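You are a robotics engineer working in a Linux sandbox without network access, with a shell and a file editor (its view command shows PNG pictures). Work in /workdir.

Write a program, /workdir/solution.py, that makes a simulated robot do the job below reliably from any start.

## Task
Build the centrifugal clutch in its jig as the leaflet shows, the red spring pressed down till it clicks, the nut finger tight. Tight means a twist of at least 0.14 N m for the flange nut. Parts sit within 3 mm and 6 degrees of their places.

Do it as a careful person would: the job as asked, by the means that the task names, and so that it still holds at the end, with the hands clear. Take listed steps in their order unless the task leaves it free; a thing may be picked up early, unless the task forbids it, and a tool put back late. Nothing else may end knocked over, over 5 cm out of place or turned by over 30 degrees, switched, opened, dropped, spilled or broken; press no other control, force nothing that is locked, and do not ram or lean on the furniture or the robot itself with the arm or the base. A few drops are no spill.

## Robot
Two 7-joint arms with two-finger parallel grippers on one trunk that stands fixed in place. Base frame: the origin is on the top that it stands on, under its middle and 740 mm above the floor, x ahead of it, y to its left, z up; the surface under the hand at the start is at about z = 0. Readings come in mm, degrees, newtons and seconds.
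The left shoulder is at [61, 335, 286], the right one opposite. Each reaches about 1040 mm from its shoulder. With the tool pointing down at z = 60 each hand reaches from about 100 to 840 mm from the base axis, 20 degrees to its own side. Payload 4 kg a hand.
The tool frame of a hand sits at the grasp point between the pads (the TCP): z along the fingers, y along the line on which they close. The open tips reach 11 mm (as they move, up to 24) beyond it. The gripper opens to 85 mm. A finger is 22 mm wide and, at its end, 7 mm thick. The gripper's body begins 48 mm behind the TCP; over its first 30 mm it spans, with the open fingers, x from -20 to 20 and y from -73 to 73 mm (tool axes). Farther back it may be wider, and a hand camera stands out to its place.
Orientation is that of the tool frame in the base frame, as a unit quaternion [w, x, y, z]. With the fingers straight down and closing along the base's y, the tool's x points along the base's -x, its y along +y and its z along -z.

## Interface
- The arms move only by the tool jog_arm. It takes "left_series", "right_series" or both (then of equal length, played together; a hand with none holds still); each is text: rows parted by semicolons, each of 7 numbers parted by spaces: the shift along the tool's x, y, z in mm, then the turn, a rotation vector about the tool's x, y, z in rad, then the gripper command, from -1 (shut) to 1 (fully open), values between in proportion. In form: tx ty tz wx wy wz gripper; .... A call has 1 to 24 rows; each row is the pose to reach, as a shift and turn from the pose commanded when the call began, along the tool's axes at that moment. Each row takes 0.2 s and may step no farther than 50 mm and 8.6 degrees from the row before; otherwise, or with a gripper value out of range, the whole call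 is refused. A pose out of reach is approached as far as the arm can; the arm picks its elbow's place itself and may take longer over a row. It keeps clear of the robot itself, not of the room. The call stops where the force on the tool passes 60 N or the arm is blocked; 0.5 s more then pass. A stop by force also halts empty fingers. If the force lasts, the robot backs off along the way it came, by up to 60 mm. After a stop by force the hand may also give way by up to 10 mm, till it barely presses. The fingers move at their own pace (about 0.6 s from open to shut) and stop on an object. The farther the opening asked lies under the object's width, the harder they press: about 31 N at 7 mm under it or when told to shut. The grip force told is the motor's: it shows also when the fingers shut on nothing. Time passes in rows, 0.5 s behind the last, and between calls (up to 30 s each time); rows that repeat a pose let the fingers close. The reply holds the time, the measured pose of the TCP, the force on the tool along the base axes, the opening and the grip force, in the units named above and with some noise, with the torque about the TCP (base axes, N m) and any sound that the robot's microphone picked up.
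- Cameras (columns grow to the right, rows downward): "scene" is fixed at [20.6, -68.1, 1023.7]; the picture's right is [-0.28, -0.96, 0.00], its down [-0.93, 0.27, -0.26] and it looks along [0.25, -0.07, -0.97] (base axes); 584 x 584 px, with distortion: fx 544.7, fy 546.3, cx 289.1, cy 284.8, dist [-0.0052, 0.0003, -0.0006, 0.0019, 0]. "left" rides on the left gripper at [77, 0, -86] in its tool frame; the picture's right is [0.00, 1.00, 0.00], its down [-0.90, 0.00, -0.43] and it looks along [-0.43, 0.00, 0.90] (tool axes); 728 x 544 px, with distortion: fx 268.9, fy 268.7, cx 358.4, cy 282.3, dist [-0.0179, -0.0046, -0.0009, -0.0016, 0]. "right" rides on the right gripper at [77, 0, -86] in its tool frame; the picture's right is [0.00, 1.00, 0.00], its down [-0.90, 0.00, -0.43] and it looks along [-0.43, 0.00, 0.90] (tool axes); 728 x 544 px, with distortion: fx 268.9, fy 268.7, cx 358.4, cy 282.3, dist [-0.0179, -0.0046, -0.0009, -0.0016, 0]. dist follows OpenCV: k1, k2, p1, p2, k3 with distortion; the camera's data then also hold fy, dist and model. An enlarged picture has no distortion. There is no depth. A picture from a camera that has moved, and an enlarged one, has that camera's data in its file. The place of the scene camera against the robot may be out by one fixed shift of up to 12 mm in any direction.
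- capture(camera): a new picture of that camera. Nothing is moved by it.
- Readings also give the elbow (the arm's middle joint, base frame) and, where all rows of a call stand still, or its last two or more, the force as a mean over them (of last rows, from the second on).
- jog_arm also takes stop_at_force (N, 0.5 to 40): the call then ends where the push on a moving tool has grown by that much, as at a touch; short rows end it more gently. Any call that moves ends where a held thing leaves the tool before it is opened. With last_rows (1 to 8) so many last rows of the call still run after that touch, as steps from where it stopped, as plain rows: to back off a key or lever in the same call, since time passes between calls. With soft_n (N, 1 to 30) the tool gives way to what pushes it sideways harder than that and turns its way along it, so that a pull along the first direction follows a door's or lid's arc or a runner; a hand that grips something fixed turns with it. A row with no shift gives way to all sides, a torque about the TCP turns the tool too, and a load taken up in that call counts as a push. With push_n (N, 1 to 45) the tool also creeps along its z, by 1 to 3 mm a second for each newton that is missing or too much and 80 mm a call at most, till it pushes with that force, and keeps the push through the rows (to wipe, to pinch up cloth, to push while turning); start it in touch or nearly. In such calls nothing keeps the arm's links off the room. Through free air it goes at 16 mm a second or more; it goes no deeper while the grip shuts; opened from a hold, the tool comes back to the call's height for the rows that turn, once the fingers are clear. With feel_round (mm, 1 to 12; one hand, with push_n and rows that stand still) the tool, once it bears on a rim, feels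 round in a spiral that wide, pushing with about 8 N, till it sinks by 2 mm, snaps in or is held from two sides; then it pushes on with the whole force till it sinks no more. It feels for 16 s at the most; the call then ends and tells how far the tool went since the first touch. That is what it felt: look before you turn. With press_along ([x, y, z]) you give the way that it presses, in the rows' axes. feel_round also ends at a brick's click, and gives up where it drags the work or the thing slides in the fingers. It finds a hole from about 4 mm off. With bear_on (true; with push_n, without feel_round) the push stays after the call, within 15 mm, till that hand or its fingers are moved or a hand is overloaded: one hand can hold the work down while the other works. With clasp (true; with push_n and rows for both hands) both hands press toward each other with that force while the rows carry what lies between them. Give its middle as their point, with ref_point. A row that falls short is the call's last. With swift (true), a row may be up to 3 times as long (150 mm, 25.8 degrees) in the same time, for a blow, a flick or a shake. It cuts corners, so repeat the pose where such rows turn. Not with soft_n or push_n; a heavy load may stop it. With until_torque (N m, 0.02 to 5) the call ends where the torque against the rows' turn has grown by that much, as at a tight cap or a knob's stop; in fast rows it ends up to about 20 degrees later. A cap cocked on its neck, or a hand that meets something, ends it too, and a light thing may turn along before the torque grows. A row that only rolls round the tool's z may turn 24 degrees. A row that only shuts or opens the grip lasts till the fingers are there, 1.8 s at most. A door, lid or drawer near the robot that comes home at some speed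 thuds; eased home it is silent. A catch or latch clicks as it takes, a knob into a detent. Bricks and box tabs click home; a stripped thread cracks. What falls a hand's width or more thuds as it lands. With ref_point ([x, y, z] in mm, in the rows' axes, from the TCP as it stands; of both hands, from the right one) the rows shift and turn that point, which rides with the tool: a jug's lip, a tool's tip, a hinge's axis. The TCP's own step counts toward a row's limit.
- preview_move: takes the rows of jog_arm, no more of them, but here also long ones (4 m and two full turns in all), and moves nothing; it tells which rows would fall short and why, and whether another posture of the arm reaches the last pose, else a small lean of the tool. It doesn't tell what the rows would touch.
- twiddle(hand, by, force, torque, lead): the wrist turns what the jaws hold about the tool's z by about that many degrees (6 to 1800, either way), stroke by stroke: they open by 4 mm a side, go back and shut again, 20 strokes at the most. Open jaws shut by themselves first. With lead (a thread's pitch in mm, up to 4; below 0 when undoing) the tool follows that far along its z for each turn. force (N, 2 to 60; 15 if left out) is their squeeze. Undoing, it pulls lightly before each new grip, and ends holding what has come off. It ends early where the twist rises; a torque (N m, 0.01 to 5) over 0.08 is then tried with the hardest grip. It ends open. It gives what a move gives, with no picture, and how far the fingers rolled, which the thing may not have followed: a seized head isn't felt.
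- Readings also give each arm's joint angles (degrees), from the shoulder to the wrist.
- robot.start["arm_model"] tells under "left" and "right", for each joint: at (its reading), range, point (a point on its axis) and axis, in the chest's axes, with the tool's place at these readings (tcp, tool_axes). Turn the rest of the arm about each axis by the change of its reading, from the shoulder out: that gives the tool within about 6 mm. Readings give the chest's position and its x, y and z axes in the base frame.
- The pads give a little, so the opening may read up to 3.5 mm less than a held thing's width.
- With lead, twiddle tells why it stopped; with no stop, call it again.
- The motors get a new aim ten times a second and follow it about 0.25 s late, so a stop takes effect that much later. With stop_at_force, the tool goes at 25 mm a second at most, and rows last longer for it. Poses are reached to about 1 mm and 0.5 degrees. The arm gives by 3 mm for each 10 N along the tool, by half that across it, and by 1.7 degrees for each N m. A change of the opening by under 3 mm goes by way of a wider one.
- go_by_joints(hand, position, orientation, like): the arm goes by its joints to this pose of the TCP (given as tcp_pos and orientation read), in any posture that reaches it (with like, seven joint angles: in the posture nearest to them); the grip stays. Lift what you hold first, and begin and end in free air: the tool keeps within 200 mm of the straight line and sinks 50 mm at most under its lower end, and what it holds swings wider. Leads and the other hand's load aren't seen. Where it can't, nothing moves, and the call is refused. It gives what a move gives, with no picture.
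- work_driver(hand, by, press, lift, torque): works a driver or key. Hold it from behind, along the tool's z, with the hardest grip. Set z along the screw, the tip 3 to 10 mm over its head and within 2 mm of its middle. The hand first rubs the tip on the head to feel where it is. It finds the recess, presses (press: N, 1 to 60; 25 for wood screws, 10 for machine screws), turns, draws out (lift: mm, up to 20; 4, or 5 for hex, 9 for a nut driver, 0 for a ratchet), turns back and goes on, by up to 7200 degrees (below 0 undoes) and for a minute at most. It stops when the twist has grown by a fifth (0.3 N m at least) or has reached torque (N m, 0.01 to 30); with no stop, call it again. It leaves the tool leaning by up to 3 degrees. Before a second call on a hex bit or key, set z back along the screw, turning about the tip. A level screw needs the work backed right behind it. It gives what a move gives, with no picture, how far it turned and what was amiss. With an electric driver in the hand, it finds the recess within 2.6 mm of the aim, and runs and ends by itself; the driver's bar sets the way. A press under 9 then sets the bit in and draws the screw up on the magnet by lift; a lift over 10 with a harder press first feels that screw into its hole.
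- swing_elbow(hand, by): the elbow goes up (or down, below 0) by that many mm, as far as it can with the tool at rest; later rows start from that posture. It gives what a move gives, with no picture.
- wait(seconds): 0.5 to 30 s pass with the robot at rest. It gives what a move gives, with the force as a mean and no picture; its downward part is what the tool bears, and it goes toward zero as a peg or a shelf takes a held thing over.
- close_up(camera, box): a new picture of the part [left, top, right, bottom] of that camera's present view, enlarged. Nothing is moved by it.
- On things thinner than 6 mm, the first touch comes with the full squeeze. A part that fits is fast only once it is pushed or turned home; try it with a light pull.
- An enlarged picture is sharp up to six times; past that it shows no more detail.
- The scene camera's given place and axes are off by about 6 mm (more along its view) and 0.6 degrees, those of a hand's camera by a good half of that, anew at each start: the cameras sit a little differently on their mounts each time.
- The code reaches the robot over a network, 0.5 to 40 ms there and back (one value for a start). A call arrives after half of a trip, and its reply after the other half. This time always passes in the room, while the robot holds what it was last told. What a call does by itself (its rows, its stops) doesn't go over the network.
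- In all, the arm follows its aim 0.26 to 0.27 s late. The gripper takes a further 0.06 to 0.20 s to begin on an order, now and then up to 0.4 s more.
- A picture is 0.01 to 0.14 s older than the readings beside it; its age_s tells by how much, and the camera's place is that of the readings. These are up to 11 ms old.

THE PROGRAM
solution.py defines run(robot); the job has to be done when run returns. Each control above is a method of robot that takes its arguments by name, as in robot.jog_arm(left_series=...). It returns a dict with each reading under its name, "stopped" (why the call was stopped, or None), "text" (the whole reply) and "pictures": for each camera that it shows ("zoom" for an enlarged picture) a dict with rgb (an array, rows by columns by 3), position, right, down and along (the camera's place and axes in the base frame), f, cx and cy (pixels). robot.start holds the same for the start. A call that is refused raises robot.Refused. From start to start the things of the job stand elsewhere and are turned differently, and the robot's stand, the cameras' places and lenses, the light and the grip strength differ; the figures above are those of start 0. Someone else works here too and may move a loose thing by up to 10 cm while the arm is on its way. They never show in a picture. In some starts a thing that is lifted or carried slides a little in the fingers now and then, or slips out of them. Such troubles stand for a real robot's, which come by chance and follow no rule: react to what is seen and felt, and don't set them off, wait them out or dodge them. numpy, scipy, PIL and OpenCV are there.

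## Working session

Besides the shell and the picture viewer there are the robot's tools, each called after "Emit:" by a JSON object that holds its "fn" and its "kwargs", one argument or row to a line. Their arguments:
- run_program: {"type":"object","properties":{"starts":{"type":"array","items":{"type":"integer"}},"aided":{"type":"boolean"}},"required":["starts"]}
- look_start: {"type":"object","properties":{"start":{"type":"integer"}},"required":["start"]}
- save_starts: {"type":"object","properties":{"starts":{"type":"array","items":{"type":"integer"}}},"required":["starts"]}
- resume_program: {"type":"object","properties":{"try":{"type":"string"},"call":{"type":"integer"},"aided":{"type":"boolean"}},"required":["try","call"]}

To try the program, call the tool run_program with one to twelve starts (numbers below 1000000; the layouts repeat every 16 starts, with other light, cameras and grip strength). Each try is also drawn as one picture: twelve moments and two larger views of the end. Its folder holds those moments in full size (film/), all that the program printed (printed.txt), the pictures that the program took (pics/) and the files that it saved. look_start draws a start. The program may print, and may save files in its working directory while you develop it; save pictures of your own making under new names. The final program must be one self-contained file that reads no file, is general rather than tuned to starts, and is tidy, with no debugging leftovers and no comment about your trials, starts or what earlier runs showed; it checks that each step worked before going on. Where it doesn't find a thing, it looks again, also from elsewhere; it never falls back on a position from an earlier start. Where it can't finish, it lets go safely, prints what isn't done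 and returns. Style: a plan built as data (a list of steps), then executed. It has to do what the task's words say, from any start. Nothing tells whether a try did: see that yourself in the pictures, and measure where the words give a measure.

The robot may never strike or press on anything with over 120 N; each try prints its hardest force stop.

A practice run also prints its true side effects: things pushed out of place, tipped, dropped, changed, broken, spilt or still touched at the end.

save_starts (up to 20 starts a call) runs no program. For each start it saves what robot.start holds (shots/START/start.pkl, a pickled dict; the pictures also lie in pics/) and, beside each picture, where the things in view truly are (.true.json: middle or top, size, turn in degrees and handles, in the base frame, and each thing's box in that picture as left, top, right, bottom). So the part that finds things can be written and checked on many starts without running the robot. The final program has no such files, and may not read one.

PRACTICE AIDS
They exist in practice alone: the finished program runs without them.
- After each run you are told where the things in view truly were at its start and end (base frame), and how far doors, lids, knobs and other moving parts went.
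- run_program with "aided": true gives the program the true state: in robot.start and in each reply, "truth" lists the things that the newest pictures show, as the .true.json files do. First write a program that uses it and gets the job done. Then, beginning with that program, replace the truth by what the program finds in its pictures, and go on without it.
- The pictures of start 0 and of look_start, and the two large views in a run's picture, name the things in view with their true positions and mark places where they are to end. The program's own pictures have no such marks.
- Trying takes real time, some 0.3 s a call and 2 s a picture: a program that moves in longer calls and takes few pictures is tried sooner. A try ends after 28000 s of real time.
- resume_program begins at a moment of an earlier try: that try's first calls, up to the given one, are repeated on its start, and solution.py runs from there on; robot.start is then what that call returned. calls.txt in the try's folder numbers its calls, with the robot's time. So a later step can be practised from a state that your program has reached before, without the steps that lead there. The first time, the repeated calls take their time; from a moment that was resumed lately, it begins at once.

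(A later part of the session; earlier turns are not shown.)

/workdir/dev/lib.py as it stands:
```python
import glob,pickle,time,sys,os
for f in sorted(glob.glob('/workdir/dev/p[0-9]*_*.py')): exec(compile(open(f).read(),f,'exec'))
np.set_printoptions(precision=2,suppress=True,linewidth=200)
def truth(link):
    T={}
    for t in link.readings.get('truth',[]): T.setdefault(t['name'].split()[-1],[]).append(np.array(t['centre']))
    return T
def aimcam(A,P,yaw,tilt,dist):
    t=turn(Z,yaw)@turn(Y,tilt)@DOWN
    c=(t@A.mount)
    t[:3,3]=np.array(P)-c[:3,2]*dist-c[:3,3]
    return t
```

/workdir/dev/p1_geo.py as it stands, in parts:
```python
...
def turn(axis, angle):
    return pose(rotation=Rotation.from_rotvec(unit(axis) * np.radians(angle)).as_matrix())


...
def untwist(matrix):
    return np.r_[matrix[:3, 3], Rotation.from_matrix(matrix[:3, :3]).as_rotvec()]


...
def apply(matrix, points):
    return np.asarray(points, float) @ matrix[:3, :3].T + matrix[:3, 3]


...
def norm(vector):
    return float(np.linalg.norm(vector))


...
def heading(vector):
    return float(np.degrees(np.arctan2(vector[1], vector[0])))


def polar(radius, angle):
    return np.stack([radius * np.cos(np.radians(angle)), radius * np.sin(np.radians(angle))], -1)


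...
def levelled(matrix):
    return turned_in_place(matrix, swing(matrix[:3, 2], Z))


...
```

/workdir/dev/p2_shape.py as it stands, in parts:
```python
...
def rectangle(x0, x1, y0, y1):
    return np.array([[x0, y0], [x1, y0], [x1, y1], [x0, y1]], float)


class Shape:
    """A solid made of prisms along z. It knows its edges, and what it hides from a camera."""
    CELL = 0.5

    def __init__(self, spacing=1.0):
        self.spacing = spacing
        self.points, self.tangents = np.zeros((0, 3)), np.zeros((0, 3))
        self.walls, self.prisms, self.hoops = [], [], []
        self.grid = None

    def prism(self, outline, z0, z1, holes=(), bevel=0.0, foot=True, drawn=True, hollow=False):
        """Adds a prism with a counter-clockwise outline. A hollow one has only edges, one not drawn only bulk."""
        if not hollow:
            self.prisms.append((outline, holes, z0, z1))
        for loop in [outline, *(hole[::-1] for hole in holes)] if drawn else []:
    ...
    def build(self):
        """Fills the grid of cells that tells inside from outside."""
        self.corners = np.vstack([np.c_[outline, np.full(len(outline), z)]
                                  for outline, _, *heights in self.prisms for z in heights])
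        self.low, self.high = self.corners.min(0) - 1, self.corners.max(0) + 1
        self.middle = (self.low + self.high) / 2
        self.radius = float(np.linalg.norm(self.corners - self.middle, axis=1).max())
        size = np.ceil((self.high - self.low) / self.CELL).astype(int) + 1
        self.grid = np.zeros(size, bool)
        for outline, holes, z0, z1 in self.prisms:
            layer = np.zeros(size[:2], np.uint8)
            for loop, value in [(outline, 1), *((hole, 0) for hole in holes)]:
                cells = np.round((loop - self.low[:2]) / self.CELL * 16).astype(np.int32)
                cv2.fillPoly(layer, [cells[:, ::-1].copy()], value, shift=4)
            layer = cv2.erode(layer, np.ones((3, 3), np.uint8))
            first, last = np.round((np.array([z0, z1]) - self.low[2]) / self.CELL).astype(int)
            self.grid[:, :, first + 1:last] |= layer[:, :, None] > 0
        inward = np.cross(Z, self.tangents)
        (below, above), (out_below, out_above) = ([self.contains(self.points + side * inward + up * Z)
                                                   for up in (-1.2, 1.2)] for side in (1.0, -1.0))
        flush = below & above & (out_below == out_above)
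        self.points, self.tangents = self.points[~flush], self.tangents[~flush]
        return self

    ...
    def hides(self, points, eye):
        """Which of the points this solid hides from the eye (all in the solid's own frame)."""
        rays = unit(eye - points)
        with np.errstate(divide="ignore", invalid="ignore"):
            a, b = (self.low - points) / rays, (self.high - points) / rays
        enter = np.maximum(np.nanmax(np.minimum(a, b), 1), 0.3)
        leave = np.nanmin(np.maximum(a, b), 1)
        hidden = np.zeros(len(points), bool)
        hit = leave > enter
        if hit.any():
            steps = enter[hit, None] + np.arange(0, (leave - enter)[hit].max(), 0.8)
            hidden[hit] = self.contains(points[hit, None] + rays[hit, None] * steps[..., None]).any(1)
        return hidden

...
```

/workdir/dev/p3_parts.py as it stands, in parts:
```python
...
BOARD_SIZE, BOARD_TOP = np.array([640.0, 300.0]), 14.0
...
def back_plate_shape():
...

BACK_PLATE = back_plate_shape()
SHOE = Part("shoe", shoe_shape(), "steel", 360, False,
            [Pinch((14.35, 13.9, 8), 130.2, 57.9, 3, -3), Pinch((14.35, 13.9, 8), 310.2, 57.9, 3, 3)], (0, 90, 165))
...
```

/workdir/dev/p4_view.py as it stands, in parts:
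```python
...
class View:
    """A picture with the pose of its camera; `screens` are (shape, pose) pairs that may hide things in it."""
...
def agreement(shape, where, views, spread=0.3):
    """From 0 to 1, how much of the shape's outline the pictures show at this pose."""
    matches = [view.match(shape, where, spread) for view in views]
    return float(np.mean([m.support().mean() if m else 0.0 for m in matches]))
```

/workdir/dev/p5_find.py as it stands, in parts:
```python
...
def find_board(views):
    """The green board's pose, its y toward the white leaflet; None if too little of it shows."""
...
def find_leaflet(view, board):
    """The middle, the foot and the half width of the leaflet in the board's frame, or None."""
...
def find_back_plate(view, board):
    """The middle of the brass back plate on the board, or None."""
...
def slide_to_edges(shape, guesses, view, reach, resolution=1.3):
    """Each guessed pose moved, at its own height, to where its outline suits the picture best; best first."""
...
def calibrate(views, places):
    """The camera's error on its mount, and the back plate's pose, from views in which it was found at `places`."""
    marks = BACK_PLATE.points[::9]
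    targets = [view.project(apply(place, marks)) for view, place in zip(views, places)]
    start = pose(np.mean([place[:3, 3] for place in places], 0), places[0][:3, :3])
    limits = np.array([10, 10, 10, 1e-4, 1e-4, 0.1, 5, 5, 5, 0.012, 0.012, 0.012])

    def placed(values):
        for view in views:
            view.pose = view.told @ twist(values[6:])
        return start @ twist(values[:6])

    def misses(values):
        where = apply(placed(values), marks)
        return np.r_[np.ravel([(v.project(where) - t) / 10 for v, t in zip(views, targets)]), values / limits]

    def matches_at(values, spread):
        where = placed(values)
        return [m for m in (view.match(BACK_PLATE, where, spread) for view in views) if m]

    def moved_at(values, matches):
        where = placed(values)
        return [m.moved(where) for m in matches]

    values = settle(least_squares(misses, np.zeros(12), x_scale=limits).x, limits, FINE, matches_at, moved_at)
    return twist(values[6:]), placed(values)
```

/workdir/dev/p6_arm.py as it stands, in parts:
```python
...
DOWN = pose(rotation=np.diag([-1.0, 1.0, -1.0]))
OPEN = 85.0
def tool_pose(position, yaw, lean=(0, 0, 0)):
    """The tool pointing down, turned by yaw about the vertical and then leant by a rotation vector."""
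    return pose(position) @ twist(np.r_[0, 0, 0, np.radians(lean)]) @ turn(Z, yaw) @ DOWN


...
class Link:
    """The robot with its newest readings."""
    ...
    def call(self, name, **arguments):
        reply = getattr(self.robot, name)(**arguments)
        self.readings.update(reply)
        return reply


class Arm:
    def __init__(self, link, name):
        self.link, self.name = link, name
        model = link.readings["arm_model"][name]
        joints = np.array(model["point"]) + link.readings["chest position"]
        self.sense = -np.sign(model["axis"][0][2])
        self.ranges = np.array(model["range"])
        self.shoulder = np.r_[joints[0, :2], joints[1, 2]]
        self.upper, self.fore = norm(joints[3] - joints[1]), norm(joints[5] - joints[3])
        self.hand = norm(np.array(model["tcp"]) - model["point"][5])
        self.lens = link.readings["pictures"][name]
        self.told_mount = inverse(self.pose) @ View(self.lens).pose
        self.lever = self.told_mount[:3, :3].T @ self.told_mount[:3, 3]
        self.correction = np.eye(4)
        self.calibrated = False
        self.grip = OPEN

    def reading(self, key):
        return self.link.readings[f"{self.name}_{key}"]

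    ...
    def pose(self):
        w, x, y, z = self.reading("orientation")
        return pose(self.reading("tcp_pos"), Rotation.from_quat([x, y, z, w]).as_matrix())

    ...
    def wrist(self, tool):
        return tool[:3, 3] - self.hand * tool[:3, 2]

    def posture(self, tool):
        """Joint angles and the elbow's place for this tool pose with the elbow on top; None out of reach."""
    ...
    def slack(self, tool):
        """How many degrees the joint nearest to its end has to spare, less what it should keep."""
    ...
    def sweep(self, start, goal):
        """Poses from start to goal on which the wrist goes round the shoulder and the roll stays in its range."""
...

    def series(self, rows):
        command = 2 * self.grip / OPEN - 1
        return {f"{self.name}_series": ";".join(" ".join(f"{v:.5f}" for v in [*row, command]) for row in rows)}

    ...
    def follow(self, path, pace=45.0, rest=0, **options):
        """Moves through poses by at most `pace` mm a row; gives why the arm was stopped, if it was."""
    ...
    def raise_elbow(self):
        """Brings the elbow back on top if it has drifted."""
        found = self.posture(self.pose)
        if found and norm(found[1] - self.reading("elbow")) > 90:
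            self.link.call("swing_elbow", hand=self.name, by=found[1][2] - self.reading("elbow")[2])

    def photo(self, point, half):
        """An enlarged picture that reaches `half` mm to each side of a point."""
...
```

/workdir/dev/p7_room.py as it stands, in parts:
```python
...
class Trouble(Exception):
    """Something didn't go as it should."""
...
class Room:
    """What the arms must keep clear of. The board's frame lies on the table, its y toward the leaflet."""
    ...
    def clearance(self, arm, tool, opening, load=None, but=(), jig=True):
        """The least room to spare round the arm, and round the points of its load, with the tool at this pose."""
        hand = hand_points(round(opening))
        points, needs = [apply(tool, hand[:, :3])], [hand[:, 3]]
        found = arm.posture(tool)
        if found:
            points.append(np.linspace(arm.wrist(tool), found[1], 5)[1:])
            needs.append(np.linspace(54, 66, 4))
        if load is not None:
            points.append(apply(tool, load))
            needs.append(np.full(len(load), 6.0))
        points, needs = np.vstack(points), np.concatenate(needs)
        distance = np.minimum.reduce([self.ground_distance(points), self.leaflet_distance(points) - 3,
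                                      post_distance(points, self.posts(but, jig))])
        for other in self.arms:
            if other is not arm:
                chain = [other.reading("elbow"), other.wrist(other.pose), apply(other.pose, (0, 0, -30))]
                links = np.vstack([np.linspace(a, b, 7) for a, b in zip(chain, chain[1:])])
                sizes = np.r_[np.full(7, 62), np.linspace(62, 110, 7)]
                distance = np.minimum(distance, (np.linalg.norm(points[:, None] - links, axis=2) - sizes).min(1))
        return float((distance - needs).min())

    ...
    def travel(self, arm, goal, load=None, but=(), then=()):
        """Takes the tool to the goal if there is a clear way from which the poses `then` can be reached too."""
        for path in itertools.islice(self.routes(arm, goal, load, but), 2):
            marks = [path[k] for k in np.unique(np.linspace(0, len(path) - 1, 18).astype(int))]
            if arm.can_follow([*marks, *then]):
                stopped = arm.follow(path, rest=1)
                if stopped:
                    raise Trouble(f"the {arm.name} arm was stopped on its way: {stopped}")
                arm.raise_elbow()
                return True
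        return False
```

```bash
cd /workdir; python3 - <<'E'
import re
def sub(f,a,b):
    s=open(f).read(); assert a in s,(f,a); open(f,'w').write(s.replace(a,b))
f='dev/p2_shape.py'
sub(f,'''    CELL = 0.5

    def __init__(self, spacing=1.0):
        self.spacing = spacing
''','''
    def __init__(self, spacing=1.0, cell=0.5):
        self.spacing, self.cell = spacing, cell
''')
sub(f,'self.CELL','self.cell')
sub(f,"np.arange(0, (leave - enter)[hit].max(), 0.8)","np.arange(0, (leave - enter)[hit].max(), 1.6 * self.cell)")
sub('dev/p3_parts.py','BACK_PLATE = back_plate_shape()\n','''BOARD = Shape(8, 2).prism(rectangle(-1, 1, -1, 1) * BOARD_SIZE / 2, 0, BOARD_TOP, foot=False).build()
BACK_PLATE = back_plate_shape()
''')
sub('dev/p6_arm.py','''        self.calibrated = False
''','''        self.home = self.pose
''')
sub('dev/p6_arm.py','''    def series(self, rows):''','''    def aimed(self, point, roll, tilt, distance):
        """The tool pose at which the camera looks at a point. Roll counts from the bearing of the point;
        at a tilt of 25 the camera looks straight down."""
        tool = turn(Z, heading(point - self.shoulder) + roll) @ turn(Y, tilt) @ DOWN
        return pose(point - apply(tool @ self.mount, distance * Z)) @ tool

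    def series(self, rows):''')
f='dev/p7_room.py'
sub(f,'''                chain = [other.reading("elbow"), other.wrist(other.pose), apply(other.pose, (0, 0, -30))]
''','''                chain = [other.posture(other.home)[1], other.wrist(other.home), apply(other.home, (0, 0, -30))]
''')
sub(f,'''reached too."""
        for path''','''reached too."""
        for other in self.arms:
            if other is not arm and norm(other.pose[:3, 3] - other.home[:3, 3]) > 15:
                if not self.travel(other, other.home):
                    raise Trouble(f"the {other.name} arm can't get out of the way")
        for path''')
sub('dev/p5_find.py','''    start = pose(np.mean([place[:3, 3] for place in places], 0), places[0][:3, :3])
    limits = np.array([10, 10, 10,''','''    start = pose((*np.mean([place[:2, 3] for place in places], 0), BOARD_TOP), places[0][:3, :3])
    limits = np.array([10, 10, 0.3,''')
E
cat > dev/p8_job.py <<'E'


# ---------------------------------------------------------------- getting to know the place

class Bench:
    """The robot at its bench: it knows where things are, and looks again when in doubt."""

    def __init__(self, robot):
        self.link = Link(robot)
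        self.arms = [Arm(self.link, "left"), Arm(self.link, "right")]
        self.room = Room(self.arms)

    def first_look(self):
        """Finds the board roughly, and parks the arms."""
        pictures = self.link.readings["pictures"]
        views = [View(pictures["scene"])]
        for arm in self.arms:
            views.append(View(pictures[arm.name]))
            views[-1].tool = arm.pose
        self.room.board = find_board(views)
        for yaw in (0, 90, 180) if self.room.board is None else ():
            for arm in self.arms:
                tool = tool_pose((*arm.shoulder[:2] + polar(380, -15 * arm.sense), 380), yaw * arm.sense)
                arm.follow(arm.sweep(arm.pose, tool), rest=1)
                views.append(arm.photo(apply(arm.pose, 400 * Z), 1000))
            views.append(View(self.link.call("capture", camera="scene")["pictures"]["scene"]))
            self.room.board = find_board(views)
            if self.room.board is not None:
                break
        if self.room.board is None:
            raise Trouble("the board is nowhere to be seen")
        for arm in self.arms:
            self.park(arm)

    def park(self, arm):
        """Chooses a resting place high up to the arm's own side, and goes there with the elbow on top."""
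        for bearing in arm.sense * np.array([25, 10, 0, -10, -20]):
            home = tool_pose((*arm.shoulder[:2] + polar(270, bearing), 345), bearing + 90 * arm.sense)
            if self.room.clearance(arm, home, OPEN) > 5:
                break
        arm.home = home
        x, y, z, w = Rotation.from_matrix(home[:3, :3]).as_quat()
        try:
            self.link.call("go_by_joints", hand=arm.name, position=home[:3, 3].tolist(), orientation=[w, x, y, z],
                           like=arm.posture(home)[0].tolist())
        except self.link.Refused:
            arm.follow(arm.sweep(arm.pose, home))
            arm.raise_elbow()

    def go_over(self, arm, along):
        """Takes a hand high over a point of the board's middle line, its picture lying along the board."""
        yaw = heading(self.room.board[:3, 1])
        tools = [tool_pose(apply(self.room.board, (share * along, 0, height)), yaw + flip)
                 for share in (1, 0.5, 0) for height in (290, 330) for flip in (0, 180)]
        if not any(arm.slack(tool) > 0 and self.room.travel(arm, tool) for tool in tools):
            raise Trouble(f"the {arm.name} hand can't get over the board")

    def halves(self):
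        """Each arm with the direction, along the board, of the half that it looks over."""
        left, right = self.arms
        lead = (left.shoulder - right.shoulder) @ self.room.board[:3, 0]
        side = 1 if lead > 300 else -1
        return [(left, side), (right, -side)]

    def photograph_half(self, arm, side):
        self.go_over(arm, 140 * side)
        return [arm.photo(apply(self.room.board, (190 * side, across, 0)), 160) for across in (-100, 100)]

    def learn_place(self):
        """Measures the board, the leaflet and the jig, calibrates both hand cameras, and notes the loose things."""
        room, views = self.room, []
        self.first_look()
        for arm, side in self.halves():
            fresh = self.photograph_half(arm, side)
            fresh.append(arm.photo(room.board[:3, 3], 1000))
            if room.jig is None:
                self.measure_board(fresh[-1:], (12, 8, 5, 3))
                middle = find_back_plate(fresh[-1], room.board)
                if middle is None:
                    raise Trouble("the back plate is not in the jig")
                room.jig = pose(middle)
            self.calibrate(arm)
            for view in fresh:
                view.pose = view.told @ arm.correction
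            views += fresh
        self.measure_board(views, (4, 3, 2, 1.4, 1))
        self.views = views

    def measure_board(self, views, spreads):
        room = self.room
        room.board = fit(BOARD, room.board, views, spreads, shifts=(30, 30, 0), turns=(0, 0, 5))
        found = [find_leaflet(view, room.board) for view in views if view.focal[0] < 1.2 * self.arms[0].lens["f"]]
        room.leaflet = min(filter(None, found), key=lambda leaflet: leaflet[2], default=room.leaflet)

    def calibrate(self, arm):
        """Looks at the back plate from several sides to learn how the camera sits on the hand."""
        room, views, places = self.room, [], []
        looks = [(70, 15, 290), (140, 0, 190), (215, 22, 200), (290, 0, 190), (250, 0, 270), (180, 0, 270), (100, 0, 230)]
        if arm.sense < 0:
            looks = [(360 - roll, tilt, distance) for roll, tilt, distance in looks]
        for roll, tilt, distance in looks:
            middle = apply(room.jig, BACK_PLATE.middle)
            tool = arm.aimed(middle, roll, tilt, distance)
            if len(views) == 4 or arm.slack(tool) < 0 or not room.travel(arm, tool):
                continue
            arm.follow([tool], rest=2)
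            view = arm.photo(middle, 60)
            guesses = [room.jig @ turn(Z, yaw) for yaw in ([0] if views else np.arange(-60, 60, 4))]
            place = slide_to_edges(BACK_PLATE, guesses, view, 18)[0][1]
            place = fit(BACK_PLATE, place, [view], COARSE + FINE, turns=(1, 1, 5))
            if agreement(BACK_PLATE, place, [view]) > 0.5:
                room.jig = levelled(pose((*place[:2, 3], BOARD_TOP), place[:3, :3]))
                views.append(view)
                places.append(levelled(place))
        if len(views) < 3:
            raise Trouble(f"the {arm.name} camera doesn't get a good view of the back plate")
        arm.correction, room.jig = calibrate(views, places)
        self.cal = views
E
cat > solution.py <<'E'
exec(open('/workdir/dev/lib.py').read())
def run(robot):
    t0=time.time()
    b=Bench(robot);cal={}
    oc=b.calibrate
    def c(arm):
        oc(arm);cal[arm.name]=b.cal
        print(arm.name,len(b.cal),untwist(b.room.jig)*[1,1,1,57,57,57],untwist(arm.correction)*[1,1,1,57,57,57],round(agreement(BACK_PLATE,b.room.jig,b.cal),2),round(time.time()-t0))
    b.calibrate=c
    b.learn_place()
    print(untwist(b.room.board)*[1,1,1,57,57,57],np.array(b.room.leaflet))
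    def d(v): return {k:x for k,x in v.__dict__.items() if k not in('tones','screens')}
    pickle.dump(dict(views=[d(v) for v in b.views],cal={k:[d(v) for v in V] for k,V in cal.items()},board=b.room.board,jig=b.room.jig,leaflet=b.room.leaflet),open('S.pkl','wb'))
E
```

```text
(no output)
```

Emit:
{"fn": "run_program", "kwargs": {
  "starts": [0,4,12]
}}

```text
start 0: the program ran to its end; ended at 76 s after 48 calls; force stops 0; side effects: none; picture: runs/007_start0/film.png
truly, at the start (base frame, mm): clutch shoe middle [104.0, 10.0, 8.0], turned 152.0 degrees; clutch shoe middle [136.0, -154.0, 22.0], turned -45.0 degrees; clutch shoe middle [332.0, 61.0, 22.0], turned -126.0 degrees; three-cornered shoe cover middle [227.0, 170.0, 24.0], turned -90.0 degrees; drum spacer middle [450.0, 10.0, 4.0], turned -53.0 degrees; bronze bush middle [238.0, -159.0, 23.0], turned -20.0 degrees; sprocket drum middle [190.0, -385.0, 32.0], turned -136.0 degrees; drum washer middle [210.0, -280.0, 24.0], turned -90.0 degrees; red garter spring middle [325.0, 170.0, 26.0], turned -90.0 degrees; flange nut middle [168.0, -235.0, 20.0], turned 97.0 degrees; clutch leaflet middle [560.0, -50.0, 133.0], turned -90.0 degrees; clutch back plate middle [270.0, -50.0, 63.0], turned -90.0 degrees; clutch board middle [280.0, -50.0, 14.0], turned -90.0 degrees
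truly, at the end (base frame, mm): clutch shoe middle [104.0, 10.0, 8.0], turned 152.0 degrees; clutch shoe middle [136.0, -154.0, 22.0], turned -45.0 degrees; clutch shoe middle [332.0, 61.0, 22.0], turned -126.0 degrees; three-cornered shoe cover middle [227.0, 170.0, 24.0], turned -90.0 degrees; drum spacer middle [450.0, 10.0, 4.0], turned -53.0 degrees; bronze bush middle [238.0, -159.0, 23.0], turned -20.0 degrees; sprocket drum middle [190.0, -385.0, 32.0], turned -136.0 degrees; drum washer middle [210.0, -280.0, 24.0], turned -90.0 degrees; red garter spring middle [325.0, 170.0, 26.0], turned -90.0 degrees; flange nut middle [168.0, -235.0, 20.0], turned 97.0 degrees; clutch back plate middle [270.0, -50.0, 63.0], turned -90.0 degrees; clutch board middle [280.0, -50.0, 14.0], turned -90.0 degrees; clutch leaflet middle [560.0, -50.0, 133.0], turned -90.0 degrees
left 4 [270.14 -49.9   14.26  -0.    -0.    -0.34] [ 0.48  1.24  3.63  0.53 -0.13  0.21] 0.73 58
right 4 [270.17 -49.83  13.97   0.    -0.    -0.07] [ 1.61 -1.58  2.85  0.41 -0.   -0.01] 0.73 106
[280.05 -49.89  -0.    -0.     0.   -89.58] [   0.  170. 1000.]

start 4: the program ran to its end; ended at 76 s after 51 calls; force stops 0; side effects: none; picture: runs/007_start4/film.png
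truly, at the start (base frame, mm): clutch shoe middle [333.0, 143.0, 22.0], turned -102.0 degrees; clutch shoe middle [432.0, -134.0, 16.0], turned -83.0 degrees; clutch shoe middle [556.0, -56.0, 22.0], turned 28.0 degrees; three-cornered shoe cover middle [230.0, -23.0, 24.0], turned 0.0 degrees; drum spacer middle [330.0, 49.0, 18.0], turned -89.0 degrees; bronze bush middle [545.0, 28.0, 23.0], turned 148.0 degrees; sprocket drum middle [700.0, -141.0, 31.0], turned -34.0 degrees; drum washer middle [680.0, -40.0, 24.0], turned 0.0 degrees; red garter spring middle [230.0, 75.0, 26.0], turned 0.0 degrees; flange nut middle [590.0, 124.0, 20.0], turned 34.0 degrees; clutch leaflet middle [507.0, 296.0, 133.0], turned 0.0 degrees; clutch back plate middle [450.0, 20.0, 63.0], turned 0.0 degrees; clutch board middle [450.0, 30.0, 14.0], turned 0.0 degrees
truly, at the end (base frame, mm): clutch shoe middle [333.0, 143.0, 22.0], turned -102.0 degrees; clutch shoe middle [432.0, -134.0, 16.0], turned -83.0 degrees; clutch shoe middle [556.0, -56.0, 22.0], turned 28.0 degrees; three-cornered shoe cover middle [230.0, -23.0, 24.0], turned 0.0 degrees; drum spacer middle [330.0, 49.0, 18.0], turned -89.0 degrees; bronze bush middle [545.0, 28.0, 23.0], turned 148.0 degrees; sprocket drum middle [700.0, -141.0, 31.0], turned -34.0 degrees; drum washer middle [680.0, -40.0, 24.0], turned 0.0 degrees; red garter spring middle [230.0, 75.0, 26.0], turned 0.0 degrees; flange nut middle [590.0, 124.0, 20.0], turned 34.0 degrees; clutch back plate middle [450.0, 20.0, 63.0], turned 0.0 degrees; clutch board middle [450.0, 30.0, 14.0], turned 0.0 degrees; clutch leaflet middle [507.0, 296.0, 133.0], turned 0.0 degrees
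left 4 [450.02  20.28  14.07   0.     0.   -30.44] [ 1.96 -2.56 -1.05 -0.05 -0.31  0.76] 0.67 56
right 4 [449.98  20.33  14.23  -0.    -0.   -29.94] [-3.24  0.89  3.02 -0.1  -0.29 -0.03] 0.68 112
[449.25  30.62  -0.    -0.     0.    -0.13] [ 68. 166. 220.]

start 12: the program ran to its end; ended at 79 s after 47 calls; force stops 0; side effects: none; picture: runs/007_start12/film.png
truly, at the start (base frame, mm): clutch shoe middle [163.0, -130.0, 15.0], turned 83.0 degrees; clutch shoe middle [404.0, -183.0, 22.0], turned 54.0 degrees; clutch shoe middle [460.0, 27.0, 22.0], turned -78.0 degrees; three-cornered shoe cover middle [277.0, 70.0, 24.0], turned -90.0 degrees; drum spacer middle [152.0, -316.0, 4.0], turned 8.0 degrees; bronze bush middle [170.0, -216.0, 9.0], turned -178.0 degrees; sprocket drum middle [445.0, -375.0, 36.0], turned 95.0 degrees; drum washer middle [260.0, -380.0, 24.0], turned -90.0 degrees; red garter spring middle [375.0, 70.0, 26.0], turned -90.0 degrees; flange nut middle [371.0, -424.0, 20.0], turned 125.0 degrees; clutch leaflet middle [609.0, -175.0, 133.0], turned -88.0 degrees; clutch back plate middle [320.0, -150.0, 63.0], turned -90.0 degrees; clutch board middle [330.0, -150.0, 14.0], turned -90.0 degrees
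truly, at the end (base frame, mm): clutch shoe middle [163.0, -130.0, 15.0], turned 83.0 degrees; clutch shoe middle [404.0, -183.0, 22.0], turned 54.0 degrees; clutch shoe middle [460.0, 27.0, 22.0], turned -78.0 degrees; three-cornered shoe cover middle [277.0, 70.0, 24.0], turned -90.0 degrees; drum spacer middle [152.0, -316.0, 4.0], turned 8.0 degrees; bronze bush middle [170.0, -216.0, 9.0], turned -178.0 degrees; sprocket drum middle [445.0, -375.0, 36.0], turned 95.0 degrees; drum washer middle [260.0, -380.0, 24.0], turned -90.0 degrees; red garter spring middle [375.0, 70.0, 26.0], turned -90.0 degrees; flange nut middle [371.0, -424.0, 20.0], turned 125.0 degrees; clutch back plate middle [320.0, -150.0, 63.0], turned -90.0 degrees; clutch board middle [330.0, -150.0, 14.0], turned -90.0 degrees; clutch leaflet middle [609.0, -175.0, 133.0], turned -88.0 degrees
left 4 [ 319.83 -149.97   13.51   -0.      0.      0.13] [-1.13 -2.53  2.98 -0.37 -0.31 -0.3 ] 0.7 60
right 4 [ 319.87 -150.04   13.82   -0.      0.      0.09] [ 1.27 -0.27  5.22  0.05  0.17 -0.07] 0.7 110
[ 330.19 -150.39   -0.     -0.     -0.    -89.41] [ 32. 180. 220.]
```

```bash
ls /workdir/runs
```

```text
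002_start0
003_start0
004_start0
005_start14
006_start14
007_start0
007_start12
007_start4
```

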